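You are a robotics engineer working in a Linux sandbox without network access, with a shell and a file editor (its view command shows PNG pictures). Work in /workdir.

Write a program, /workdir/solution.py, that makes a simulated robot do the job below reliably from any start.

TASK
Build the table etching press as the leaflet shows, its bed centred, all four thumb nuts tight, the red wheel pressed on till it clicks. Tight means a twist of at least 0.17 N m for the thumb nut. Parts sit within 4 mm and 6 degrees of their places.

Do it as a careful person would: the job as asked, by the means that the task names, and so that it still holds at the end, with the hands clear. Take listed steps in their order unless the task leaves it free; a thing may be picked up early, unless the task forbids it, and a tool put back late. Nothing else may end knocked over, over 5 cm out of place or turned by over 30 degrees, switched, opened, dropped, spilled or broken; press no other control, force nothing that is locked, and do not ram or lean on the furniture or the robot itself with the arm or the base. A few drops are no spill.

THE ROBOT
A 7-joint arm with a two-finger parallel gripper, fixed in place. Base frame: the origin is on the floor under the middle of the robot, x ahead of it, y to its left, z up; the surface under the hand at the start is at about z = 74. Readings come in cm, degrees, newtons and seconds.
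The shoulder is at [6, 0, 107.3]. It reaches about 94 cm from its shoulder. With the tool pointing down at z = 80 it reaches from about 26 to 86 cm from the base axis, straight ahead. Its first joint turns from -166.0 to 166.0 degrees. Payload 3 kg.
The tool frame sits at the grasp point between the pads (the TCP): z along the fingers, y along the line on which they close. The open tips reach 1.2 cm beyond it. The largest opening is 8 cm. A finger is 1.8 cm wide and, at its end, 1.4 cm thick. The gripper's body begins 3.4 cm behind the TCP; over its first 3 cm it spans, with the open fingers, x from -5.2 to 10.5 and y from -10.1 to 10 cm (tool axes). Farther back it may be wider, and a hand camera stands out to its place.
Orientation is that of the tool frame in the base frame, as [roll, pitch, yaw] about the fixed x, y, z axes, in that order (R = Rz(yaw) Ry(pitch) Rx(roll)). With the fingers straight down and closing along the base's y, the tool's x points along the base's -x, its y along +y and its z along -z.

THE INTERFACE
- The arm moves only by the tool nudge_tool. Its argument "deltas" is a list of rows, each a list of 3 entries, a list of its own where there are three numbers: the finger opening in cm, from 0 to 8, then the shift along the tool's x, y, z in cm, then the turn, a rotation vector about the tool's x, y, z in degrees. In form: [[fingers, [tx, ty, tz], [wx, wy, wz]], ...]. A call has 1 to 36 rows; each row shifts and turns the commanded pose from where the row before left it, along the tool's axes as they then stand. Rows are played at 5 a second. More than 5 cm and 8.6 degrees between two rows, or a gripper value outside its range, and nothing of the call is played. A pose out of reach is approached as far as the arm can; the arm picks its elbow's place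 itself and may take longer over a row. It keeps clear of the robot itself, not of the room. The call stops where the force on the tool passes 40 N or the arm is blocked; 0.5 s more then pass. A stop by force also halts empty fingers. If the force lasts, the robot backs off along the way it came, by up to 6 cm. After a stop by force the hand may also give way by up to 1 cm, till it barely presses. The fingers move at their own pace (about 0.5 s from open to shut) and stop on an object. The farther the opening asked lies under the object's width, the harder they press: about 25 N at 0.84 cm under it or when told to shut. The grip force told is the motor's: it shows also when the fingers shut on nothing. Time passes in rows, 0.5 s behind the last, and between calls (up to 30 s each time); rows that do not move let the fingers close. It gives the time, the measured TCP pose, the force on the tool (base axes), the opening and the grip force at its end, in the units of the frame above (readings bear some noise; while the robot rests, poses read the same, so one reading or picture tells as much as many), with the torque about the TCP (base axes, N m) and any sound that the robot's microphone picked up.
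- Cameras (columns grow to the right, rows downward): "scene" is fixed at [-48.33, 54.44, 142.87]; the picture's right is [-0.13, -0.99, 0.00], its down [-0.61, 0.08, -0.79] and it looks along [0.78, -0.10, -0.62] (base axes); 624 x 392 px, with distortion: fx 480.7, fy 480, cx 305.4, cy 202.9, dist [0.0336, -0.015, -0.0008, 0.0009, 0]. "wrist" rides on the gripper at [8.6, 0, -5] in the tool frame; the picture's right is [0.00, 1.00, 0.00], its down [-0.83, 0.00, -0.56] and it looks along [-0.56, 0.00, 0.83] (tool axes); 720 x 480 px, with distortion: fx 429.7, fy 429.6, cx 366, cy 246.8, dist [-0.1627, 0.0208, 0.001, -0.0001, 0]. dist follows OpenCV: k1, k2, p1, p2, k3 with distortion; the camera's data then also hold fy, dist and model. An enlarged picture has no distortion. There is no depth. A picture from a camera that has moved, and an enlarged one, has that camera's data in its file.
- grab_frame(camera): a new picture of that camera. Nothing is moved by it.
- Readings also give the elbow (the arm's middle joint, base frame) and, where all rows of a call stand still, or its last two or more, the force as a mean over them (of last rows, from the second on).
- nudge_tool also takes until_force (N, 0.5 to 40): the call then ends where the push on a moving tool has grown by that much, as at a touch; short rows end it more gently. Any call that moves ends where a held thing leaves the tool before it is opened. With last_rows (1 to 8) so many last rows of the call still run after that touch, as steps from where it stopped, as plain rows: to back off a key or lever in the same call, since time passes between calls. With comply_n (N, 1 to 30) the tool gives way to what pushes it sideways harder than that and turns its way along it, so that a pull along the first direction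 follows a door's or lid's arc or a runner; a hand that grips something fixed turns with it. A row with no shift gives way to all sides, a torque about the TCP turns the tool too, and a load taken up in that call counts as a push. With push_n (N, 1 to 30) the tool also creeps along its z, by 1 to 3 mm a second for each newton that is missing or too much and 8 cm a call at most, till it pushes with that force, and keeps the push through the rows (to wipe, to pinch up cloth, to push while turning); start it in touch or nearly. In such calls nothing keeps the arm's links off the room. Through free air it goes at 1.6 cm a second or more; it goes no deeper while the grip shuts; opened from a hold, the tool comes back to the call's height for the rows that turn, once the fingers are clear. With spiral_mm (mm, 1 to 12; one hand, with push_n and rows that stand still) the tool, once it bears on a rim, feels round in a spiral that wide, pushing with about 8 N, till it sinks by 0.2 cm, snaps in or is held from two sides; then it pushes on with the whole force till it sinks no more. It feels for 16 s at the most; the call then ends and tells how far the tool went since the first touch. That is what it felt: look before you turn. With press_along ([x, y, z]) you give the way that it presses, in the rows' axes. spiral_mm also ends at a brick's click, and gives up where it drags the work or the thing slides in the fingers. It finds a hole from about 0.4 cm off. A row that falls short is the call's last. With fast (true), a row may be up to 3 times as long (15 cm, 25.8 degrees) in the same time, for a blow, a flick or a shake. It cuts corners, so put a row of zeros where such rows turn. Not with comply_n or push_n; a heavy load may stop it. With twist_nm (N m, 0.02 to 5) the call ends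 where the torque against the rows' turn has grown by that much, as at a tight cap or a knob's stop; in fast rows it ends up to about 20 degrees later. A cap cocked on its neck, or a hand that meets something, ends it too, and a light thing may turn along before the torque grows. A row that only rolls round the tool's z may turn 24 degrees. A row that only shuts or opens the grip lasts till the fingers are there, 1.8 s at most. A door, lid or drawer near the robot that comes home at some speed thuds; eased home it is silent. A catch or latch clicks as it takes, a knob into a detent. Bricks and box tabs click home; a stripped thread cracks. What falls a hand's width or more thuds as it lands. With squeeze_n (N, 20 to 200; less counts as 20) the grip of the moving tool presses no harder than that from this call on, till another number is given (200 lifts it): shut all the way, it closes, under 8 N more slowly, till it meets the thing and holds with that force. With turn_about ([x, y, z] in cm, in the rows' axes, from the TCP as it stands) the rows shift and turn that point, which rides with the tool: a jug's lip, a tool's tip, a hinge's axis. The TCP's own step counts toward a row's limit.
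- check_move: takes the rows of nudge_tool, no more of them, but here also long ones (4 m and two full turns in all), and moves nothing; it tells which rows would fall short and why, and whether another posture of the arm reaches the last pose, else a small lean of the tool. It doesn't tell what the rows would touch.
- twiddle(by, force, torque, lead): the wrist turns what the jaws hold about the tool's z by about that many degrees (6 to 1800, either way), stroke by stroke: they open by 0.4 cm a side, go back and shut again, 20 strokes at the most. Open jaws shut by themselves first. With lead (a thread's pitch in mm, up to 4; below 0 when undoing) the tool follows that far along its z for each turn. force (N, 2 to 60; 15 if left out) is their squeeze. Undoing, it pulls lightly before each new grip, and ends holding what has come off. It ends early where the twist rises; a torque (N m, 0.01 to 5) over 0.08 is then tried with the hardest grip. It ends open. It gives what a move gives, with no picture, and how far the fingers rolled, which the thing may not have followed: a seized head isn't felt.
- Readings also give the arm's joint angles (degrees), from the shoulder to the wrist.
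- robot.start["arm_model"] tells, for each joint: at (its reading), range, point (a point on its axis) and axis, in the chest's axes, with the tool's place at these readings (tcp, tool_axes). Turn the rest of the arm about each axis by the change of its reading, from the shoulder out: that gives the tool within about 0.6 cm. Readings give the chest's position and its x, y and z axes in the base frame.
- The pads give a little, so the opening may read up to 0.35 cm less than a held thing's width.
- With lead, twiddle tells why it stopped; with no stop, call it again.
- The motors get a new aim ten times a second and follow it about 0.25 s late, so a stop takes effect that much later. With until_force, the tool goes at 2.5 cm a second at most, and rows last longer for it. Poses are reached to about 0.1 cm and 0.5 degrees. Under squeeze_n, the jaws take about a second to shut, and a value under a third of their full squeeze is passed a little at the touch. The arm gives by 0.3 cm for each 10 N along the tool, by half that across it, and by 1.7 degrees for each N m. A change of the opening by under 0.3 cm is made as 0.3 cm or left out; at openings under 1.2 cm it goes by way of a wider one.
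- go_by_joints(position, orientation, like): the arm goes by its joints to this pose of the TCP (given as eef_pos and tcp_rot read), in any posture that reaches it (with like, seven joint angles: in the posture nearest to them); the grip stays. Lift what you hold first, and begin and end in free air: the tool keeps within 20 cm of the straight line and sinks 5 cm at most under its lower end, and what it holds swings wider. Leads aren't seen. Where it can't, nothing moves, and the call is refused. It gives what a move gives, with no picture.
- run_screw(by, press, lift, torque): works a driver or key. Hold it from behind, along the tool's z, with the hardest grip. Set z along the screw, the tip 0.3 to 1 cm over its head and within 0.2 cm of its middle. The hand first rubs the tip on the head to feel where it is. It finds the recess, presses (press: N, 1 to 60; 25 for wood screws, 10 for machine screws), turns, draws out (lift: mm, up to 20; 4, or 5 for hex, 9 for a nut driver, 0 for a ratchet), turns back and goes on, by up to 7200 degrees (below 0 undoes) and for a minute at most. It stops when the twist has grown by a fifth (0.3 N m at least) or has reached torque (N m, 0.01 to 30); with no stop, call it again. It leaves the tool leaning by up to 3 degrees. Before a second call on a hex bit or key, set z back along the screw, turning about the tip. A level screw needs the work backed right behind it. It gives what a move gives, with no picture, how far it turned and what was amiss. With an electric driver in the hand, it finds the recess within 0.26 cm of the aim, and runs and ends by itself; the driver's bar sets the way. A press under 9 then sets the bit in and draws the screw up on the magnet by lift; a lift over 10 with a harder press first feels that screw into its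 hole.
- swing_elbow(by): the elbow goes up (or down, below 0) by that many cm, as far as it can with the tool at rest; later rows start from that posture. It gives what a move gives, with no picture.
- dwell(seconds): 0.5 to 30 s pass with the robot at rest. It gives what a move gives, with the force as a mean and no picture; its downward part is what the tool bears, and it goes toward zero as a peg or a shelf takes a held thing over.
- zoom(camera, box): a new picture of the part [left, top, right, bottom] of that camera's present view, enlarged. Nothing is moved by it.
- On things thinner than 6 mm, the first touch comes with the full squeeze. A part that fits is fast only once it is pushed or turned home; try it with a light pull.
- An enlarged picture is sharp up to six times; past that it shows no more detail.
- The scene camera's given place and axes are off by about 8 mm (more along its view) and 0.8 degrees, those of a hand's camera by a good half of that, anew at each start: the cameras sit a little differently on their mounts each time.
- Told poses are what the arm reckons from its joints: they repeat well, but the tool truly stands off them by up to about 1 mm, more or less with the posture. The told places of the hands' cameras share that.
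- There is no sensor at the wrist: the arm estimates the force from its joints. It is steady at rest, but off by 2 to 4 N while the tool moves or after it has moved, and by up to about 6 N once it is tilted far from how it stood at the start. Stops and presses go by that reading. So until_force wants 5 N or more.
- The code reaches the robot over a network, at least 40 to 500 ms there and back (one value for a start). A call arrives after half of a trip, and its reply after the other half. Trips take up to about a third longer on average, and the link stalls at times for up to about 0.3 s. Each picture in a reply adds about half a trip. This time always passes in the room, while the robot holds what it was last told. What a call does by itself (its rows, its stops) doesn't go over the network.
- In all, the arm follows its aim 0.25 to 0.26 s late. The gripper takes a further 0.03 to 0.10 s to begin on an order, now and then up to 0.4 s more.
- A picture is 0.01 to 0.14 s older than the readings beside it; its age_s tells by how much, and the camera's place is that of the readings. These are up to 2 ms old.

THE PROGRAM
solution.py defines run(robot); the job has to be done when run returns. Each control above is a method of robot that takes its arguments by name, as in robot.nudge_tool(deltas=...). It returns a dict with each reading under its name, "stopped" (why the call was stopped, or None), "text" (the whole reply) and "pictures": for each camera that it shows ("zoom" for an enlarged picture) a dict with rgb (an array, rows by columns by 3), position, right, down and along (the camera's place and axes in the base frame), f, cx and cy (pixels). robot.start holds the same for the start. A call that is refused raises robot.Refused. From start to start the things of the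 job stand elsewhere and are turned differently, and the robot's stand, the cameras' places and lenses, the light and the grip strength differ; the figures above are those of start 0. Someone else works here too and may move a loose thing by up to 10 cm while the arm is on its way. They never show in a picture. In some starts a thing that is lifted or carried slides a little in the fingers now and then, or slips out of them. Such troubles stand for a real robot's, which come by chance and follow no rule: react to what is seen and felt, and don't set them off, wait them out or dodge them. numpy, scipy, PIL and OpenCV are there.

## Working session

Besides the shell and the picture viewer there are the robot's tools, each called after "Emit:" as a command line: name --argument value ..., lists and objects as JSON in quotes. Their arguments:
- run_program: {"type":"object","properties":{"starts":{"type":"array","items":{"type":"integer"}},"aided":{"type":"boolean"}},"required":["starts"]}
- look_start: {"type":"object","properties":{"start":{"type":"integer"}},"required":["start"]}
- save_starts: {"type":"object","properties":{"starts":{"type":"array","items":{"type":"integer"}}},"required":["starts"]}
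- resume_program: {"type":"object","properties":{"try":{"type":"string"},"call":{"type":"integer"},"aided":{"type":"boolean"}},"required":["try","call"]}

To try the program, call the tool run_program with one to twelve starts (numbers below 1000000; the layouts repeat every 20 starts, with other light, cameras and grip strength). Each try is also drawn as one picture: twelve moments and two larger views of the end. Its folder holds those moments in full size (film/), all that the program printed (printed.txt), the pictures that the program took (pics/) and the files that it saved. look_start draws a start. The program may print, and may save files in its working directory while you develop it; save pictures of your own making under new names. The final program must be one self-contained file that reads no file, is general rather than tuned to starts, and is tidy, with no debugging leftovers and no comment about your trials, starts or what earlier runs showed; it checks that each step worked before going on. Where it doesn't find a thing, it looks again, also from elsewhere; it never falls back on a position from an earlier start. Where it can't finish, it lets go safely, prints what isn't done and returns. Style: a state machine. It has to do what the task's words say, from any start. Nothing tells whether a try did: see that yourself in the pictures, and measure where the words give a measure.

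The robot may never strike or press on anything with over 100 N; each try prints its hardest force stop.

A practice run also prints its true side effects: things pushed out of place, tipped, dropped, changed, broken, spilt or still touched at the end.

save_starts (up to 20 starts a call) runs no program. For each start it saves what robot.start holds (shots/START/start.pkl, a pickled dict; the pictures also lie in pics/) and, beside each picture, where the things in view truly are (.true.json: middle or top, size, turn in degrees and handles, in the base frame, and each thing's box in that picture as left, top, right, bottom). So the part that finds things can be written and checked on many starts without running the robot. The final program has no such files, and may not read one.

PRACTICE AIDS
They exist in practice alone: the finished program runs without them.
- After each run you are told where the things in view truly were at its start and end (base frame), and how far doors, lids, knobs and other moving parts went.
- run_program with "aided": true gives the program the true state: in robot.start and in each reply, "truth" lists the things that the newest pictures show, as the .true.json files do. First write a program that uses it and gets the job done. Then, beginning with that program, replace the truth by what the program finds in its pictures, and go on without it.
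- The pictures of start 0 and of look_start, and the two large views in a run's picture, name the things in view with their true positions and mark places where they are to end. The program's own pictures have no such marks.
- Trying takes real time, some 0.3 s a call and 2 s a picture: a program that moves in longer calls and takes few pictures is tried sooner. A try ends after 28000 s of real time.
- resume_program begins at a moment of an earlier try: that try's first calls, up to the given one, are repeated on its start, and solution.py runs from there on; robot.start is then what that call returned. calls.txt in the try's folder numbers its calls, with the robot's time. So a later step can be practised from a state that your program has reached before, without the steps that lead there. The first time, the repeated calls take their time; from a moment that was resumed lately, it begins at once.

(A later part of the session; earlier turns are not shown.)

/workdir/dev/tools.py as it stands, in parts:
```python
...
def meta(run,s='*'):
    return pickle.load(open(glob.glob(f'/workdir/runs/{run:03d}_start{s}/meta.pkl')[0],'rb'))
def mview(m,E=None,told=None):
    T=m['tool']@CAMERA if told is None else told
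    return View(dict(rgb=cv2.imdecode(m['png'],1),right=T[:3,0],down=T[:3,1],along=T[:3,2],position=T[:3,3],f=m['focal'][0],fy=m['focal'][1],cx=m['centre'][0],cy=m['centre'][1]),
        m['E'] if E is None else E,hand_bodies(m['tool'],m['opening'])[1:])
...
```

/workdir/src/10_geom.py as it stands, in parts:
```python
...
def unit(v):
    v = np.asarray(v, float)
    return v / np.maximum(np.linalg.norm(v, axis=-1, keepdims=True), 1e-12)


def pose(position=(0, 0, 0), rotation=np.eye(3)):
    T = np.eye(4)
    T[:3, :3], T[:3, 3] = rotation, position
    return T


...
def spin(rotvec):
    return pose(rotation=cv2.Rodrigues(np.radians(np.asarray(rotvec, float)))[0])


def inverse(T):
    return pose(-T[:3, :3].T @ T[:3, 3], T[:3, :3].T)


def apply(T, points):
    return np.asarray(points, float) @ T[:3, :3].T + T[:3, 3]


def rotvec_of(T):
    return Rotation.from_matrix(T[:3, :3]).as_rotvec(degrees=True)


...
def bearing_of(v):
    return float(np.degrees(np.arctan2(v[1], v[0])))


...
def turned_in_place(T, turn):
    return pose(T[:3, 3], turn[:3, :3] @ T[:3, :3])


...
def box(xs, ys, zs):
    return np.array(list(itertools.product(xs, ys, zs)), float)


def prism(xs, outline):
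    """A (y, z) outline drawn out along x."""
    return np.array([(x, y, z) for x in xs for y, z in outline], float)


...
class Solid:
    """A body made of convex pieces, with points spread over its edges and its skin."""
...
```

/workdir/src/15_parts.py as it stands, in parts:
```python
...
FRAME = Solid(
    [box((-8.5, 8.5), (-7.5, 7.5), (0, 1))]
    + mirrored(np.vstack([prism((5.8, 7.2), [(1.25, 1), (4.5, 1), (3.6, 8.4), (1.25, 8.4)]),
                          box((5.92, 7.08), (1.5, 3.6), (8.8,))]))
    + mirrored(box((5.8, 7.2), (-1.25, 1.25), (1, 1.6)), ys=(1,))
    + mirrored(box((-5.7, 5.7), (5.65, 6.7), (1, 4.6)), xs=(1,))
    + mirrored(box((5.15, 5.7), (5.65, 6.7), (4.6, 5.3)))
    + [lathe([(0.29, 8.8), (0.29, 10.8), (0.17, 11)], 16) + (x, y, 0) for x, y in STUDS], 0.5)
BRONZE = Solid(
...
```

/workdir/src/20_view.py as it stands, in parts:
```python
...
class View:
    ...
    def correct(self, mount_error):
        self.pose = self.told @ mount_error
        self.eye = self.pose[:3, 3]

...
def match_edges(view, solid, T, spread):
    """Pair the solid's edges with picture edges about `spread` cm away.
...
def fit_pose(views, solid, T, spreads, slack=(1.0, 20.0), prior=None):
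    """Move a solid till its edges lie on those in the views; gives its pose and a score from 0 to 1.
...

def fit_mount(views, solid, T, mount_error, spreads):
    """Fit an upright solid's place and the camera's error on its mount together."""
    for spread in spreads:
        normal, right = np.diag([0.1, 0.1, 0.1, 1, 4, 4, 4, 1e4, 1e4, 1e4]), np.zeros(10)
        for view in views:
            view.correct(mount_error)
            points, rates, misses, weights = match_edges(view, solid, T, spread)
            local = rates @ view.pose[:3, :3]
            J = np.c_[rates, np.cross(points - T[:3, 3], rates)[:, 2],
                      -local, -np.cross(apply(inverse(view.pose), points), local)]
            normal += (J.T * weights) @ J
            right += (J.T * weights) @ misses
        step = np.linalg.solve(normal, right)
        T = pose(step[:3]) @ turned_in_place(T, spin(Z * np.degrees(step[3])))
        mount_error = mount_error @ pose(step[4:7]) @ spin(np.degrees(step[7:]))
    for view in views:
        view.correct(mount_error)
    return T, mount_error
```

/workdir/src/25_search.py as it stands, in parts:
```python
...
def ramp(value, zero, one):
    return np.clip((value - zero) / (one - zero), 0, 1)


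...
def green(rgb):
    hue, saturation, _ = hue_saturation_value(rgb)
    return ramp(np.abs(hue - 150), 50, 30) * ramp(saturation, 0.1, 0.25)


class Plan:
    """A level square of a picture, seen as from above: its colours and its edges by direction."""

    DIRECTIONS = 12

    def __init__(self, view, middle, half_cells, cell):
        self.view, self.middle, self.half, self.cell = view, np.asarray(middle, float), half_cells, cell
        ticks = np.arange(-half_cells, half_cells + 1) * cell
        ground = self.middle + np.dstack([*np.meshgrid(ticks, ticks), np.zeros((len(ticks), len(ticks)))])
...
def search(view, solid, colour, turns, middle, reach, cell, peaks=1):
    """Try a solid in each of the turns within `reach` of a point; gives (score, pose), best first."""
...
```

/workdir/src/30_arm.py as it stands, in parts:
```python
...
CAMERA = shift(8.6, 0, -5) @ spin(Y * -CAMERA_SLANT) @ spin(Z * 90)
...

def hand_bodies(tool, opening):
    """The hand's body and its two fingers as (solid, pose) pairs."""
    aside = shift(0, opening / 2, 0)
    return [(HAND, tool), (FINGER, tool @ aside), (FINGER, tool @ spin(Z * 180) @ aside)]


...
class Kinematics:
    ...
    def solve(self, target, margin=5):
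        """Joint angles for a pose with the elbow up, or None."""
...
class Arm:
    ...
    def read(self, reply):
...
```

View /workdir/my/a.jpg

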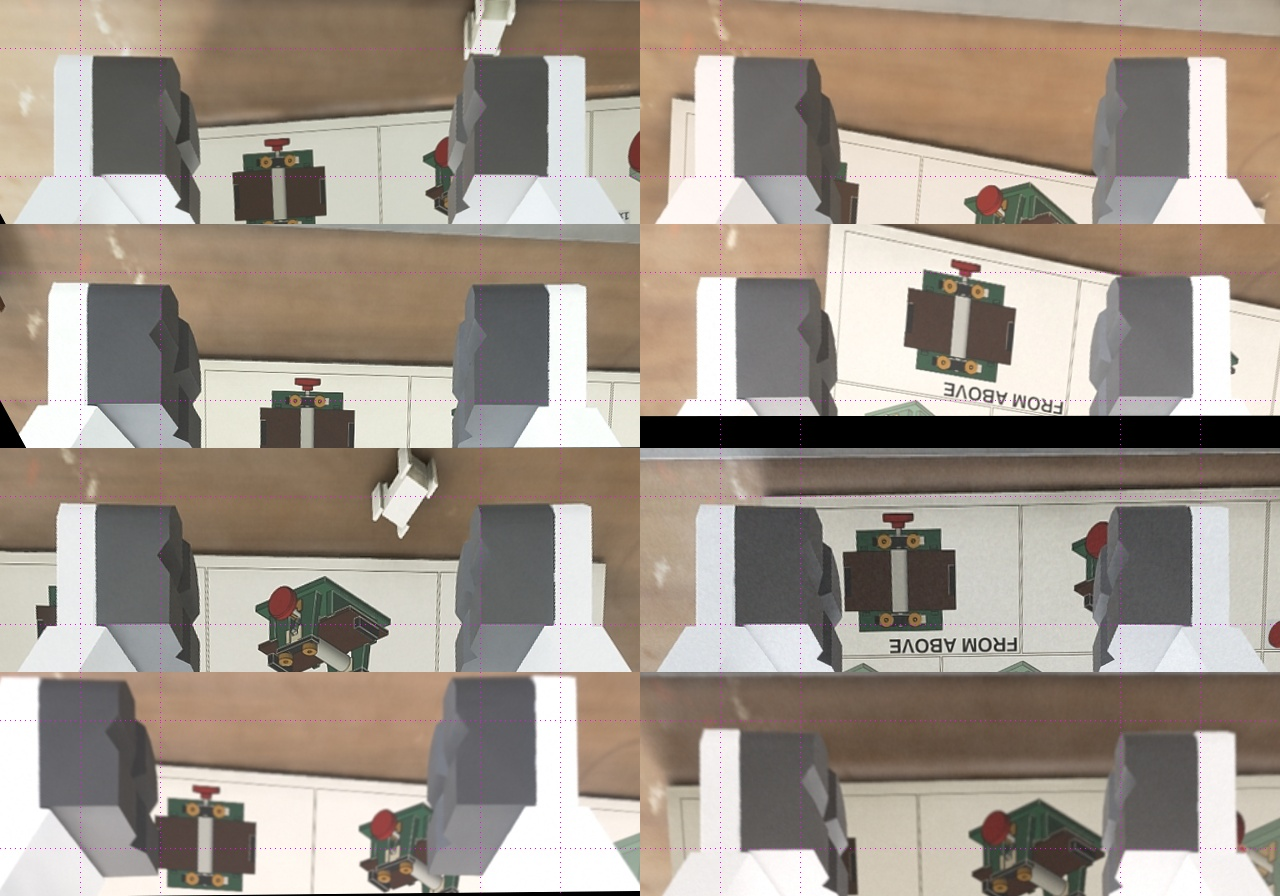

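```bash
cd /workdir
python3 - <<'EOF'
s=open('src/15_parts.py').read()
s=s.replace("[box((-8.5, 8.5), (-7.5, 7.5), (0, 1))]","[box((-8.47, 8.47), (-7.47, 7.47), (0, 0.98))]")
s=s.replace("(5.65, 6.7), (1, 4.6)","(5.6, 6.7), (1, 4.65)").replace("(5.65, 6.7), (4.6, 5.3)","(5.6, 6.7), (4.65, 5.37)").replace("(-1.25, 1.25), (1, 1.6))","(-1.25, 1.25), (1, 1.65))")
s=s.replace("prism((5.8, 7.2), [(1.25, 1), (4.5, 1), (3.6, 8.4), (1.25, 8.4)])","prism((5.81, 7.19), [(1.25, 0.98), (4.5, 0.98), (3.63, 8.5), (1.25, 8.5)])").replace("(1.5, 3.6), (8.8,))","(1.48, 3.6), (8.85,))").replace("(0.29, 8.8), ","(0.29, 8.85), ").replace("(1, 4.65)","(0.98, 4.65)").replace("(1, 1.65)","(0.98, 1.65)")
open('src/15_parts.py','w').write(s)
s=open('src/20_view.py').read()
i=s.index('def fit_mount')
s=s[:i]+'''def fit_mount(views, solid, T, mount_error, spreads, marks=()):
    """Fit an upright solid's place and the camera's error on its mount together.

    `marks` are (view, solid, pose) of things whose places are known.
    """
    for spread in spreads:
        normal, right = np.diag([0.1, 0.1, 0.1, 1, 4, 4, 4, 1e4, 1e4, 1e4]), np.zeros(10)
        for view, thing, place in [(view, solid, T) for view in views] + list(marks):
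            view.correct(mount_error)
            points, rates, misses, weights = match_edges(view, thing, place, spread)
            local = rates @ view.pose[:3, :3]
            by_place = np.c_[rates, np.cross(points - T[:3, 3], rates)[:, 2]] * (thing is solid)
            J = np.c_[by_place, -local, -np.cross(apply(inverse(view.pose), points), local)]
            normal += (J.T * weights) @ J
            right += (J.T * weights) @ misses
        step = np.linalg.solve(normal, right)
        T = pose(step[:3]) @ turned_in_place(T, spin(Z * np.degrees(step[3])))
        mount_error = mount_error @ pose(step[4:7]) @ spin(np.degrees(step[7:]))
    for view in views:
        view.correct(mount_error)
    return T, mount_error


def narrowing(first, last=0.04, rounds=10):
    return list(np.geomspace(first, last, rounds)) + [last]


'''
open('src/20_view.py','w').write(s)
s=open('src/25_search.py').read()
s=s.replace('''class Plan:''','''def above_usual(layer):
    """How far a layer stands over its surroundings."""
    small = np.clip(layer[::3, ::3] * 60 + 128, 0, 255).astype(np.uint8)
    usual = cv2.resize(cv2.medianBlur(small, 21).astype(np.float32), layer.shape[::-1])
    return layer - (usual - 127.5) / 60


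def channels(rgb):
    return cv2.split(rgb.astype(np.float32) + 30)


def brassy(rgb):
    r, g, b = channels(rgb)
    return ramp(above_usual((2 * g - r - b) / g), 0.04, 0.14) * ramp(r / g, 0.9, 0.98)


def white(rgb):
    return ramp(above_usual(np.log(np.minimum.reduce(channels(rgb)) / 120)), 0.1, 0.35) * (1 - brassy(rgb))


def dark(rgb):
    return ramp(above_usual(np.log(np.maximum.reduce(channels(rgb)) / 120)), -0.03, -0.25) * (1 - green(rgb))


def brown(rgb):
    r, g, b = channels(rgb)
    return ramp(r / g, 1.03, 1.12) * ramp((r + b) / g, 1.96, 2.06) * (1 - red(rgb))


def red(rgb):
    r, g, _ = channels(rgb)
    return ramp(r / g, 1.35, 1.7)


class Plan:''')
s+='''def calibrate(views, pad_marks, frame):
    """The frame's pose and the wrist camera's error on its mount, with the worst view's score."""
    places = []
    for view in views:
        rough = search(view, FRAME, green, [frame], frame[:3, 3], 4, 0.25)[0][1]
        sight = unit(frame[:3, 3] - view.eye)
        fits = [fit_pose([view], FRAME, pose(depth * sight) @ rough, narrowing(0.4, 0.07), (2, 2))
                for depth in (-1.5, 0, 1.5)]
        places.append(apply(max(fits, key=lambda fit: fit[1])[0], 5 * Z) - 5 * Z)
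    rates = np.vstack([np.c_[np.eye(3), -view.pose[:3, :3]] for view in views])
    both = np.linalg.lstsq(rates, np.concatenate(places), rcond=None)[0]
    frame, error = fit_mount(views, FRAME, pose(both[:3], frame[:3, :3]), pose(both[3:]), narrowing(0.3, 0.06))
    frame, error = fit_mount(views, FRAME, frame, error, narrowing(0.12), pad_marks)
    return frame, error, min(match_edges(view, FRAME, frame, 0.07)[3].mean() for view in views)


'''
open('src/25_search.py','w').write(s)
s=open('src/30_arm.py').read()
s=s.replace('''

def hand_bodies''','''PAD_FACE = Solid([box((0.87, 0.88), (0, 0.87), (-0.58, 0.88))], 0.04)


def hand_bodies''',1)
open('src/30_arm.py','w').write(s)
EOF
cat > dev/cal.py <<'EOF'
exec(open('/workdir/dev/tools.py').read())
import time
np.set_printoptions(precision=2)
out={};allv=[]
for run,s in [(7,2),(7,4)]+[(8,s) for s in (0,3,6,7,9,12,14,18)]:
    A=meta(run,s);M=[m for m in A if m['name'][:3]=='cal']
    pads=[mview(m) for m in A if m['name'] in('pad8','pad1.5')]
    marks=[(v,PAD_FACE,T) for v in pads for _,T in v.screens]
    vs=[mview(m) for m in M];t=time.time()
    F,E,sc=calibrate([vs[i] for i in (0,1,2,4)],marks,M[0]['F']);t=time.time()-t
    F2,E2=fit_mount(vs,FRAME,F,E,narrowing(.1))
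    G=spin(Z*(-45 if s!=3 else 0))@F
    d=apply(CAMERA@E@inverse(E2)@inverse(CAMERA),(0,0,1))-Z
    print(s,(G[:2,3]-[3.5,3]+2.5)%5-2.5,'%.2f %.2f %.2f %.1fs'%(F[2,3],bearing_of(G[:3,1]),sc,t),E[:3,3],rotvec_of(E),'tcp diff',d,np.array([match_edges(v,a,T,.03)[3].mean() for v,a,T in marks]))
    out[s]=(run,F,E)
pickle.dump(out,open('dev/FE.pkl','wb'))
EOF
python3 dev/cal.py
```

```text
2 [0.01 0.06] 74.95 -0.24 0.55 0.9s [0.32 0.31 1.15] [ 0.07 -0.03  0.44] tcp diff [-0.01 -0.01  0.01] [nan nan nan nan]
4 [-0.03  0.  ] 74.90 0.08 0.55 0.9s [0.4  0.12 0.38] [ 0.29  0.27 -0.19] tcp diff [0.   0.02 0.04] [nan nan nan nan]
0 [-0.   -0.03] 74.97 0.19 0.57 0.9s [0.55 0.27 1.16] [ 0.17  0.11 -0.61] tcp diff [-0.03 -0.01  0.03] [nan nan nan nan]
3 [-0.01 -0.02] 74.99 -0.47 0.52 0.9s [ 0.09 -0.17  0.94] [ 0.46 -0.13  0.2 ] tcp diff [-0.02  0.03  0.  ] [nan nan nan nan]
6 [-0.06  0.04] 74.95 -0.35 0.57 0.9s [ 0.29 -0.21  0.16] [ 0.08 -0.53  0.28] tcp diff [0.02 0.02 0.02] [nan nan nan nan]
7 [ 0.03 -0.02] 74.99 -0.53 0.56 0.9s [0.39 0.27 0.64] [ 0.16 -0.19  0.45] tcp diff [-0.01  0.    0.04] [nan nan nan nan]
9 [-0.01 -0.02] 74.99 -0.40 0.53 0.9s [0.4  0.67 1.01] [ 0.08 -0.4   0.09] tcp diff [0.01 0.02 0.01] [nan nan nan nan]
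12 [ 0.04 -0.04] 74.98 -1.87 0.48 0.9s [0.85 0.05 0.05] [-0.02 -0.38  1.42] tcp diff [0.03 0.06 0.01] [nan nan nan nan]
14 [0.01 0.02] 74.91 -0.17 0.54 0.9s [-0.07  0.31 -0.58] [-0.16 -0.07 -0.04] tcp diff [-0.02 -0.01  0.03] [nan nan nan nan]
18 [0.02 0.  ] 74.93 -0.11 0.55 0.9s [-0.06  0.21  0.39] [0.05 0.14 0.33] tcp diff [-0.   -0.02  0.01] [nan nan nan nan]/workdir/dev/cal.py:14: RuntimeWarning: Mean of empty slice.
  print(s,(G[:2,3]-[3.5,3]+2.5)%5-2.5,'%.2f %.2f %.2f %.1fs'%(F[2,3],bearing_of(G[:3,1]),sc,t),E[:3,3],rotvec_of(E),'tcp diff',d,np.array([match_edges(v,a,T,.03)[3].mean() for v,a,T in marks]))
numpy/_core/_methods.py:144: RuntimeWarning: invalid value encountered in scalar divide
  ret = ret.dtype.type(ret / rcount)
```

```bash
cd /workdir && ls -la . src dev && cat src/10_geom.py src/15_parts.py
```

```text
.:
total 72
drwxr-xr-x  9 agent agent  4096 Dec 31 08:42 .
drwxr-xr-x 22 root  root   4096 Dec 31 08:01 ..
drwxr-xr-x  2 agent agent  4096 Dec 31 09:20 dev
drwxr-xr-x  2 agent agent  4096 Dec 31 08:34 my
drwxr-xr-x  2 agent agent  4096 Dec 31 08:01 pics
drwxr-xr-x 17 agent agent  4096 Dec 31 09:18 runs
drwxr-xr-x 22 agent agent  4096 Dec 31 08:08 shots
-rw-r--r--  1 agent agent 30541 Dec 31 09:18 solution.py
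drwxr-xr-x  2 agent agent  4096 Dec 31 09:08 src
drwxr-xr-x  3 agent agent  4096 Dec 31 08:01 start0

dev:
total 56
drwxr-xr-x 2 agent agent 4096 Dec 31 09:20 .
drwxr-xr-x 9 agent agent 4096 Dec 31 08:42 ..
-rw-r--r-- 1 agent agent 3382 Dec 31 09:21 FE.pkl
-rw-r--r-- 1 agent agent  881 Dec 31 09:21 cal.py
-rw-r--r-- 1 agent agent  370 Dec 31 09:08 hook.py
-rw-r--r-- 1 agent agent  602 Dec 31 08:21 mont.py
-rw-r--r-- 1 agent agent 2976 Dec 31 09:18 tools.py
-rw-r--r-- 1 agent agent 1090 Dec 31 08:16 x1.py
-rw-r--r-- 1 agent agent 1754 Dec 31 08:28 x2.py
-rw-r--r-- 1 agent agent 1006 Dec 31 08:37 x3.py
-rw-r--r-- 1 agent agent  597 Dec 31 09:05 x4.py
-rw-r--r-- 1 agent agent 2166 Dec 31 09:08 x5.py
-rw-r--r-- 1 agent agent 4217 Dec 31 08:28 xlib.py

src:
total 44
drwxr-xr-x 2 agent agent 4096 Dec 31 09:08 .
drwxr-xr-x 9 agent agent 4096 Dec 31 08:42 ..
-rw-r--r-- 1 agent agent 5900 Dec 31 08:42 10_geom.py
-rw-r--r-- 1 agent agent 2312 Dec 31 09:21 15_parts.py
-rw-r--r-- 1 agent agent 7185 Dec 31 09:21 20_view.py
-rw-r--r-- 1 agent agent 7330 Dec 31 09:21 25_search.py
-rw-r--r-- 1 agent agent 7594 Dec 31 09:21 30_arm.py
import itertools

import cv2
import numpy as np
from scipy.spatial import ConvexHull
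from scipy.spatial.transform import Rotation

# ---------------------------------------------------------------------------
# Geometry. Lengths are in cm, angles in degrees, poses are 4 x 4 matrices.
# ---------------------------------------------------------------------------

X, Y, Z = np.eye(3)


def unit(v):
    v = np.asarray(v, float)
    return v / np.maximum(np.linalg.norm(v, axis=-1, keepdims=True), 1e-12)


def pose(position=(0, 0, 0), rotation=np.eye(3)):
    T = np.eye(4)
    T[:3, :3], T[:3, 3] = rotation, position
    return T


def shift(x, y, z):
    return pose((x, y, z))


def spin(rotvec):
    return pose(rotation=cv2.Rodrigues(np.radians(np.asarray(rotvec, float)))[0])


def inverse(T):
    return pose(-T[:3, :3].T @ T[:3, 3], T[:3, :3].T)


def apply(T, points):
    return np.asarray(points, float) @ T[:3, :3].T + T[:3, 3]


def rotvec_of(T):
    return Rotation.from_matrix(T[:3, :3]).as_rotvec(degrees=True)


def angle_between(a, b):
    return float(np.degrees(np.arccos(np.clip(unit(a) @ unit(b), -1, 1))))


def bearing_of(v):
    return float(np.degrees(np.arctan2(v[1], v[0])))


def swing(a, b):
    """The smallest turn that takes direction a to direction b."""
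    return spin(unit(np.cross(a, b)) * angle_between(a, b))


def turned_in_place(T, turn):
    return pose(T[:3, 3], turn[:3, :3] @ T[:3, :3])


def gap(A, B):
    """Distance and angle between two poses."""
    return np.linalg.norm(A[:3, 3] - B[:3, 3]), np.linalg.norm(rotvec_of(inverse(A) @ B))


def blend(A, B, share):
    turn = spin(share * rotvec_of(inverse(A) @ B))
    return pose((1 - share) * A[:3, 3] + share * B[:3, 3], (A @ turn)[:3, :3])


def box(xs, ys, zs):
    return np.array(list(itertools.product(xs, ys, zs)), float)


def prism(xs, outline):
    """A (y, z) outline drawn out along x."""
    return np.array([(x, y, z) for x in xs for y, z in outline], float)


def lathe(profile, sides=24):
    """A (radius, z) profile turned about z."""
    angles = np.arange(sides) * 2 * np.pi / sides
    return np.array([(r * np.cos(a), r * np.sin(a), z) for r, z in profile for a in angles])


def mirrored(piece, xs=(1, -1), ys=(1, -1)):
    return [piece * (sx, sy, 1) for sx in xs for sy in ys]


class Solid:
    """A body made of convex pieces, with points spread over its edges and its skin."""

    def __init__(self, pieces, step, rims=()):
        self.pieces = pieces
        self.corners = np.vstack(pieces)
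        self.radius = np.linalg.norm(self.corners, axis=1).max()
        hulls = [ConvexHull(piece) for piece in pieces]
        planes = [np.unique(hull.equations.round(6), axis=0) for hull in hulls]
        self.planes = np.vstack(planes)
        self.first_plane = np.cumsum([0] + [len(p) for p in planes[:-1]])
        rows = []
        for index, hull in enumerate(hulls):
            edges = np.array(list(self._edge_points(hull, step)))
            others = np.delete(self._piece_distances(edges[:, :3]), index, axis=1)
            rows.append(edges[(others > 0.01).all(axis=1)])
        for centre, radius, facing in rims:
            for out in lathe([(1, 0)], 20):
                rows.append(np.r_[centre + radius * out, np.cross(Z, out), facing * Z, facing * Z, 1])
        rows = np.vstack(rows)
        self.points, self.tangents, self.left, self.right = np.split(rows[:, :12], 4, axis=1)
        self.sharp = rows[:, 12] > 0
        self.skin = np.vstack([self._skin_points(hull, 2 * step) for hull in hulls])

    @staticmethod
    def _edge_points(hull, step):
        for i, neighbours in enumerate(hull.neighbors):
            for k, j in enumerate(neighbours):
                left, right = hull.equations[i, :3], hull.equations[j, :3]
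                if j < i or left @ right > 0.9999:
                    continue
                a, b = hull.points[np.delete(hull.simplices[i], k)]
                count = max(1, round(np.linalg.norm(b - a) / step))
                for share in (np.arange(count) + 0.5) / count:
                    yield np.r_[a + share * (b - a), unit(b - a), left, right, left @ right < 0.83]

    @staticmethod
    def _skin_points(hull, step):
        points = []
        for a, b, c in hull.points[hull.simplices]:
            n = int(max(map(np.linalg.norm, (a - b, b - c, c - a))) / step) + 1
            points += [a + (b - a) * i / n + (c - a) * j / n for i in range(n + 1) for j in range(n + 1 - i)]
        points = np.array(points)
        return points[np.unique(np.round(points / step * 1.5), axis=0, return_index=True)[1]]

    def _piece_distances(self, points):
        return np.maximum.reduceat(points @ self.planes[:, :3].T + self.planes[:, 3], self.first_plane, axis=1)

    def distance(self, points):
        """A lower bound of each point's distance from the body; below 0 inside it."""
        return self._piece_distances(points).min(axis=1)

    def hides(self, points, eye, margin=-0.01):
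        """Which points the body, grown by a margin, hides from the eye."""
        start = points @ self.planes[:, :3].T + self.planes[:, 3] - margin
        rate = self.planes[:, :3] @ eye + self.planes[:, 3] - margin - start
        cross = -start / np.where(np.abs(rate) < 1e-9, 1e-9, rate)
        enter = np.maximum.reduceat(np.where(rate <= -1e-9, cross, 0), self.first_plane, axis=1)
        leave = np.minimum.reduceat(np.where(rate > -1e-9, cross, 1), self.first_plane, axis=1)
        return (np.maximum(enter, 0) < np.minimum(leave, 1)).any(axis=1)

    def seen_edges(self, eye):
        """Indices of the edge points that show as an edge from the eye."""
        rays = eye - self.points
        left, right = (self.left * rays).sum(1) > 0, (self.right * rays).sum(1) > 0
        index = np.flatnonzero((left != right) | (left & self.sharp))
        return index[~self.hides(self.points[index], eye)]


# ---------------------------------------------------------------------------
# The kit. Each part is drawn in the axes it has in the finished press: x along the
# rollers towards the wheel, y along the bed towards the leaflet, z up from the board.
# ---------------------------------------------------------------------------

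def along_x(piece):
    return piece[:, [2, 0, 1]]


def flanges(half_height):
    return mirrored(box((0.79, 1.03), (0.9, 1.69), (-half_height, half_height)))


def roller(reach):
    return [along_x(lathe([(1.5, -5.4), (1.5, 5.4)])), along_x(lathe([(0.5, -7.8), (0.5, reach)], 16))]


BOARD_THICKNESS = 0.9
STUDS = [(x, y) for y in (2.6, -2.6) for x in (-6.5, 6.5)]
FRAME = Solid(
    [box((-8.47, 8.47), (-7.47, 7.47), (0, 0.98))]
    + mirrored(np.vstack([prism((5.81, 7.19), [(1.25, 0.98), (4.5, 0.98), (3.63, 8.5), (1.25, 8.5)]),
                          box((5.92, 7.08), (1.48, 3.6), (8.85,))]))
    + mirrored(box((5.8, 7.2), (-1.25, 1.25), (0.98, 1.65)), ys=(1,))
    + mirrored(box((-5.7, 5.7), (5.6, 6.7), (0.98, 4.65)), xs=(1,))
    + mirrored(box((5.15, 5.7), (5.6, 6.7), (4.65, 5.37)))
    + [lathe([(0.29, 8.85), (0.29, 10.8), (0.17, 11)], 16) + (x, y, 0) for x, y in STUDS], 0.5)
BRONZE = Solid(
    [box((-0.75, 0.75), (-1.2, 1.2), (-1, 0))]
    + mirrored(prism((-0.75, 0.75), [(0.55, 0), (1.2, 0), (1.2, 1), (0.9, 1), (0.55, 0.6)]), xs=(1,))
    + flanges(1), 0.2)
NYLON = Solid(
    [box((-0.75, 0.75), (-1.2, 1.2), (0, 1.25))]
    + mirrored(prism((-0.75, 0.75), [(0.55, 0), (1.2, 0), (1.2, -1.25), (0.9, -1.25), (0.55, -0.85)]), xs=(1,))
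    + flanges(1.25), 0.2)
DRIVE_ROLLER = Solid(roller(10.0), 0.5)
TOP_ROLLER = Solid(roller(7.8), 0.5)
BED = Solid([box((-5, 5), (-10, 10), (-1.3, -0.5))] + mirrored(box((-2.5, 2.5), (8.8, 10), (-0.5, 1.3)), xs=(1,)), 0.4)
YOKE = Solid([box((-0.9, 0.9), (-3.8, 3.8), (-0.4, 0.4))], 0.25,
             rims=[(np.array([0, y, 0.4 * side]), 0.38, side) for y in (-2.6, 2.6) for side in (-1, 1)])
NUT = Solid([lathe([(1.25, -0.25), (1.25, 0.75)], 12), lathe([(0.7, -0.75), (0.7, -0.25)], 12)], 0.2,
            rims=[(0.75 * side * Z, 0.33, side) for side in (-1, 1)])
WHEEL = Solid([along_x(lathe([(2.45, -0.25), (2.69, -0.05), (2.69, 1.0), (2.45, 1.2)])),
               along_x(lathe([(1.1, -1.2), (1.1, -0.25)]))], 0.3)
```

```bash
cd /workdir && cat src/20_view.py src/25_search.py
```

```text
# ---------------------------------------------------------------------------
# Pictures, and the fitting of solids to their edges
# ---------------------------------------------------------------------------

class View:
    """A picture with its camera. `screens` are (solid, pose) pairs that stand in the way."""

    def __init__(self, picture, mount_error=np.eye(4), screens=()):
        axes = np.array([picture["right"], picture["down"], picture["along"]]).T
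        self.told = pose(picture["position"], Rotation.from_matrix(axes).as_matrix())
        self.correct(mount_error)
        self.screens = list(screens)
        self.focal = np.array([picture["f"], picture.get("fy", picture["f"])])
        self.centre = np.array([picture["cx"], picture["cy"]])
        self.rgb = np.ascontiguousarray(picture["rgb"], np.uint8)
        if picture.get("dist") is not None:
            K = np.array([[self.focal[0], 0, self.centre[0]], [0, self.focal[1], self.centre[1]], [0, 0, 1]])
            self.rgb = cv2.undistort(self.rgb, K, np.asarray(picture["dist"], float))
        self.size = np.array(self.rgb.shape[1::-1])
        self.tone = np.log(cv2.GaussianBlur(self.rgb.astype(np.float32), (0, 0), 0.8) + 40)

    def correct(self, mount_error):
        self.pose = self.told @ mount_error
        self.eye = self.pose[:3, 3]

    def project(self, points):
        local = (np.asarray(points) - self.eye) @ self.pose[:3, :3]
        return local[..., :2] / np.maximum(local[..., 2:], 0.1) * self.focal + self.centre

    def ray(self, pixel):
        return unit(self.pose[:3, :3] @ np.r_[(np.asarray(pixel) - self.centre) / self.focal, 1])

    def at_height(self, pixel, height):
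        ray = self.ray(pixel)
        return self.eye + ray * (height - self.eye[2]) / min(ray[2], -1e-3)

    def pixels_per_cm(self, point):
        return self.focal[0] / max((point - self.eye) @ self.pose[:3, 2], 1.0)

    def shows(self, points, border=3):
        pixels = self.project(points)
        shown = ((pixels > border) & (pixels < self.size - 1 - border)).all(axis=1)
        for solid, T in self.screens:
            back = inverse(T)
            shown &= ~solid.hides(apply(back, points), apply(back, self.eye), 0.06)
        return shown

    def edges_of(self, solid, T):
        """The solid's edge points in view: indices, places, pixels and normals in the picture."""
        index = solid.seen_edges(apply(inverse(T), self.eye))
        index = index[self.shows(apply(T, solid.points[index]))]
        points = apply(T, solid.points[index])
        pixels = self.project(points)
        along = self.project(points + 0.01 * solid.tangents[index] @ T[:3, :3].T) - pixels
        keep = np.linalg.norm(along, axis=1) > 0.003 * self.pixels_per_cm(T[:3, 3])
        return index[keep], points[keep], pixels[keep], unit(along[keep])[:, ::-1] * (1, -1)

    def steps_across(self, pixels, normals, reach):
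        """Offsets and strengths of the colour steps that lie along each normal."""
        offsets = np.arange(-reach - 2, reach + 3, dtype=float)
        grid = pixels[:, None] + offsets[:, None] * normals[:, None]
        side = (normals[:, ::-1] * (1, -1))[:, None]
        profile = sum(cv2.remap(self.tone, (grid + k * side).astype(np.float32), None, cv2.INTER_LINEAR,
                                borderMode=cv2.BORDER_REPLICATE) for k in (-3, -1.5, 0, 1.5, 3)) / 5
        slope = np.linalg.norm(profile[:, 2:] - profile[:, :-2], axis=2)
        before, here, after = slope[:, :-2], slope[:, 1:-1], slope[:, 2:]
        peak = (here >= before) & (here > after)
        fine = 0.5 * (before - after) / np.minimum(before - 2 * here + after, -1e-6)
        return offsets[2:-2] + np.where(peak, fine, 0), peak * here ** 2 / (here ** 2 + 0.1 ** 2)

    def pixel_rates(self, points, normals):
        """Pixels that each point moves along its normal for a cm along the base axes."""
        local = (points - self.eye) @ self.pose[:3, :3]
        across = normals * self.focal / local[:, 2:]
        return np.c_[across, -(across * local[:, :2]).sum(1) / local[:, 2]] @ self.pose[:3, :3].T


def match_edges(view, solid, T, spread):
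    """Pair the solid's edges with picture edges about `spread` cm away.

    Gives the points, their rates, the misses (both in units of the spread) and weights.
    """
    _, points, pixels, normals = view.edges_of(solid, T)
    if not len(points):
        return points, points, np.zeros(0), np.zeros(0)
    width = max(spread * view.pixels_per_cm(T[:3, 3]), 1.0)
    offsets, strengths = view.steps_across(pixels, normals, int(2.5 * width) + 1)
    likely = strengths * np.exp(-0.5 * (offsets / width) ** 2)
    misses = (likely ** 2 * offsets).sum(1) / ((likely ** 2).sum(1) + 1e-12)
    return points, view.pixel_rates(points, normals) / width, misses / width, likely.max(axis=1)


def fit_pose(views, solid, T, spreads, slack=(1.0, 20.0), prior=None):
    """Move a solid till its edges lie on those in the views; gives its pose and a score from 0 to 1.

    `slack` is how far (cm, degrees) the pose may be off `prior`, alike or for each of the solid's axes.
    """
    prior = T if prior is None else prior
    stiffness = 3 / np.r_[np.ones(3) * slack[0], np.radians(np.ones(3) * slack[1])] ** 2
    score = 0.0
    for spread in spreads:
        points, rates, misses, weights = map(np.concatenate, zip(*[match_edges(v, solid, T, spread) for v in views]))
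        if len(points) < 8:
            return T, 0.0
        rates = rates @ T[:3, :3]
        J = np.c_[rates, np.cross(apply(inverse(T), points), rates)]
        back = inverse(T) @ prior
        pull = stiffness * np.r_[back[:3, 3], np.radians(rotvec_of(back))]
        step = np.linalg.solve((J.T * weights) @ J + np.diag(stiffness), (J.T * weights) @ misses + pull)
        T = T @ pose(step[:3]) @ spin(np.degrees(step[3:]))
        score = float(weights.mean())
    return T, score


def fit_mount(views, solid, T, mount_error, spreads, marks=()):
    """Fit an upright solid's place and the camera's error on its mount together.

    `marks` are (view, solid, pose) of things whose places are known.
    """
    for spread in spreads:
        normal, right = np.diag([0.1, 0.1, 0.1, 1, 4, 4, 4, 1e4, 1e4, 1e4]), np.zeros(10)
        for view, thing, place in [(view, solid, T) for view in views] + list(marks):
            view.correct(mount_error)
            points, rates, misses, weights = match_edges(view, thing, place, spread)
            local = rates @ view.pose[:3, :3]
            by_place = np.c_[rates, np.cross(points - T[:3, 3], rates)[:, 2]] * (thing is solid)
            J = np.c_[by_place, -local, -np.cross(apply(inverse(view.pose), points), local)]
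            normal += (J.T * weights) @ J
            right += (J.T * weights) @ misses
        step = np.linalg.solve(normal, right)
        T = pose(step[:3]) @ turned_in_place(T, spin(Z * np.degrees(step[3])))
        mount_error = mount_error @ pose(step[4:7]) @ spin(np.degrees(step[7:]))
    for view in views:
        view.correct(mount_error)
    return T, mount_error


def narrowing(first, last=0.04, rounds=10):
    return list(np.geomspace(first, last, rounds)) + [last]


# ---------------------------------------------------------------------------
# Colours, and the search for a solid in a picture
# ---------------------------------------------------------------------------

def ramp(value, zero, one):
    return np.clip((value - zero) / (one - zero), 0, 1)


def hue_saturation_value(rgb):
    return cv2.split(cv2.cvtColor(rgb.astype(np.float32) / 255, cv2.COLOR_RGB2HSV))


def green(rgb):
    hue, saturation, _ = hue_saturation_value(rgb)
    return ramp(np.abs(hue - 150), 50, 30) * ramp(saturation, 0.1, 0.25)


def above_usual(layer):
    """How far a layer stands over its surroundings."""
    small = np.clip(layer[::3, ::3] * 60 + 128, 0, 255).astype(np.uint8)
    usual = cv2.resize(cv2.medianBlur(small, 21).astype(np.float32), layer.shape[::-1])
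    return layer - (usual - 127.5) / 60


def channels(rgb):
    return cv2.split(rgb.astype(np.float32) + 30)


def brassy(rgb):
    r, g, b = channels(rgb)
    return ramp(above_usual((2 * g - r - b) / g), 0.04, 0.14) * ramp(r / g, 0.9, 0.98)


def white(rgb):
    return ramp(above_usual(np.log(np.minimum.reduce(channels(rgb)) / 120)), 0.1, 0.35) * (1 - brassy(rgb))


def dark(rgb):
    return ramp(above_usual(np.log(np.maximum.reduce(channels(rgb)) / 120)), -0.03, -0.25) * (1 - green(rgb))


def brown(rgb):
    r, g, b = channels(rgb)
    return ramp(r / g, 1.03, 1.12) * ramp((r + b) / g, 1.96, 2.06) * (1 - red(rgb))


def red(rgb):
    r, g, _ = channels(rgb)
    return ramp(r / g, 1.35, 1.7)


class Plan:
    """A level square of a picture, seen as from above: its colours and its edges by direction."""

    DIRECTIONS = 12

    def __init__(self, view, middle, half_cells, cell):
        self.view, self.middle, self.half, self.cell = view, np.asarray(middle, float), half_cells, cell
        ticks = np.arange(-half_cells, half_cells + 1) * cell
        ground = self.middle + np.dstack([*np.meshgrid(ticks, ticks), np.zeros((len(ticks), len(ticks)))])
        pixels = view.project(ground).astype(np.float32)
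        smooth = cv2.GaussianBlur(view.rgb, (0, 0), max(0.6, 0.4 * cell * view.pixels_per_cm(self.middle)))
        self.rgb = cv2.remap(smooth, pixels, None, cv2.INTER_LINEAR, borderMode=cv2.BORDER_REPLICATE)
        self.shown = ((pixels > 2) & (pixels < view.size - 3)).all(axis=2)
        tone = np.log(self.rgb.astype(np.float32) + 40)
        dx, dy = cv2.Sobel(tone, -1, 1, 0) / 4, cv2.Sobel(tone, -1, 0, 1) / 4
        xx, yy, xy = (dx * dx).sum(2), (dy * dy).sum(2), (dx * dy).sum(2)
        strength = self.shown * (xx + yy) / (xx + yy + 0.15 ** 2)
        direction = np.arctan2(2 * xy, xx - yy) / 2
        self.edges = []
        for k in range(self.DIRECTIONS):
            own = (strength * np.cos(direction - k * np.pi / self.DIRECTIONS) ** 8).astype(np.float32)
            self.edges.append(0.3 * own + 0.7 * cv2.dilate(own, np.ones((3, 3))))

    def cells(self, points):
        """Where points show, in cells from the middle."""
        rays = points - self.view.eye
        ground = self.view.eye + rays * (self.middle[2] - self.view.eye[2]) / rays[:, 2:]
        return (ground - self.middle)[:, :2] / self.cell

    def scores(self, solid, T, colour, reach):
        """How well the solid fits at each shift of up to `reach` cells from pose T."""
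        def mean_over(layers, cells):
            corners = np.clip(np.round(cells).astype(int) + self.half - reach, 0, 2 * (self.half - reach))
            size = 2 * reach + 1
            return sum(layer[y:y + size, x:x + size] for layer, (x, y) in zip(layers, corners)) / len(cells)

        def some(items, count):
            return items[np.linspace(0, len(items) - 1, count).astype(int)]

        index = some(solid.seen_edges(apply(inverse(T), self.view.eye)), 90)
        points = apply(T, solid.points[index])
        cells = self.cells(points)
        along = self.cells(points + 0.01 * solid.tangents[index] @ T[:3, :3].T) - cells
        kinds = np.round(np.arctan2(along[:, 0], -along[:, 1]) * self.DIRECTIONS / np.pi).astype(int)
        by_edges = mean_over([self.edges[k % self.DIRECTIONS] for k in kinds], cells)
        if colour is None:
            return by_edges
        shape = np.zeros(self.shown.shape, np.uint8)
        for piece in solid.pieces:
            outline = cv2.convexHull(np.round(self.cells(apply(T, piece)) + self.half).astype(np.int32))
            cv2.fillConvexPoly(shape, outline, 1)
        ring = cv2.dilate(shape, np.ones((7, 7))) - cv2.dilate(shape, np.ones((3, 3)))
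        inside, outside = (mean_over([colour] * 50, some(np.argwhere(mask)[:, ::-1] - self.half, 50))
                           for mask in (shape, ring))
        return 0.6 * by_edges + 0.4 * (inside - outside)


def search(view, solid, colour, turns, middle, reach, cell, peaks=1):
    """Try a solid in each of the turns within `reach` of a point; gives (score, pose), best first."""
    cells = int(np.ceil(reach / cell))
    slant = max(abs(unit(middle - view.eye)[2]), 0.4)
    plan = Plan(view, middle, cells + int(solid.radius / slant / cell) + 5, cell)
    tint = None if colour is None else (colour(plan.rgb) * plan.shown).astype(np.float32)
    found = []
    for turn in turns:
        T = pose(middle, turn[:3, :3])
        scores = plan.scores(solid, T, tint, cells)
        for _ in range(peaks):
            y, x = np.unravel_index(scores.argmax(), scores.shape)
            found.append((float(scores[y, x]), shift((x - cells) * cell, (y - cells) * cell, 0) @ T))
            cv2.circle(scores, (int(x), int(y)), int(2 / cell), -1, -1)
    return sorted(found, key=lambda item: -item[0])


def spot_frame(view, bench_height):
    """The frame's rough pose from one picture, its y away from the robot, with a score."""
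    plan = Plan(view, (0, 0, bench_height + 4), 100, 1.0)
    greenness = cv2.blur((green(plan.rgb) * plan.shown).astype(np.float32), (17, 17))
    found = []
    for _ in range(3):
        y, x = np.unravel_index(greenness.argmax(), greenness.shape)
        cv2.circle(greenness, (int(x), int(y)), 14, 0, -1)
        middle = np.array([x - plan.half, y - plan.half, bench_height + BOARD_THICKNESS])
        turns = [spin(Z * (bearing_of(middle) + angle)) for angle in range(-180, 0, 6)]
        found += search(view, FRAME, green, turns, middle, 7, 0.4)
    return max(found, key=lambda item: item[0])


def calibrate(views, pad_marks, frame):
    """The frame's pose and the wrist camera's error on its mount, with the worst view's score."""
    places = []
    for view in views:
        rough = search(view, FRAME, green, [frame], frame[:3, 3], 4, 0.25)[0][1]
        sight = unit(frame[:3, 3] - view.eye)
        fits = [fit_pose([view], FRAME, pose(depth * sight) @ rough, narrowing(0.4, 0.07), (2, 2))
                for depth in (-1.5, 0, 1.5)]
        places.append(apply(max(fits, key=lambda fit: fit[1])[0], 5 * Z) - 5 * Z)
    rates = np.vstack([np.c_[np.eye(3), -view.pose[:3, :3]] for view in views])
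    both = np.linalg.lstsq(rates, np.concatenate(places), rcond=None)[0]
    frame, error = fit_mount(views, FRAME, pose(both[:3], frame[:3, :3]), pose(both[3:]), narrowing(0.3, 0.06))
    frame, error = fit_mount(views, FRAME, frame, error, narrowing(0.12), pad_marks)
    return frame, error, min(match_edges(view, FRAME, frame, 0.07)[3].mean() for view in views)
```

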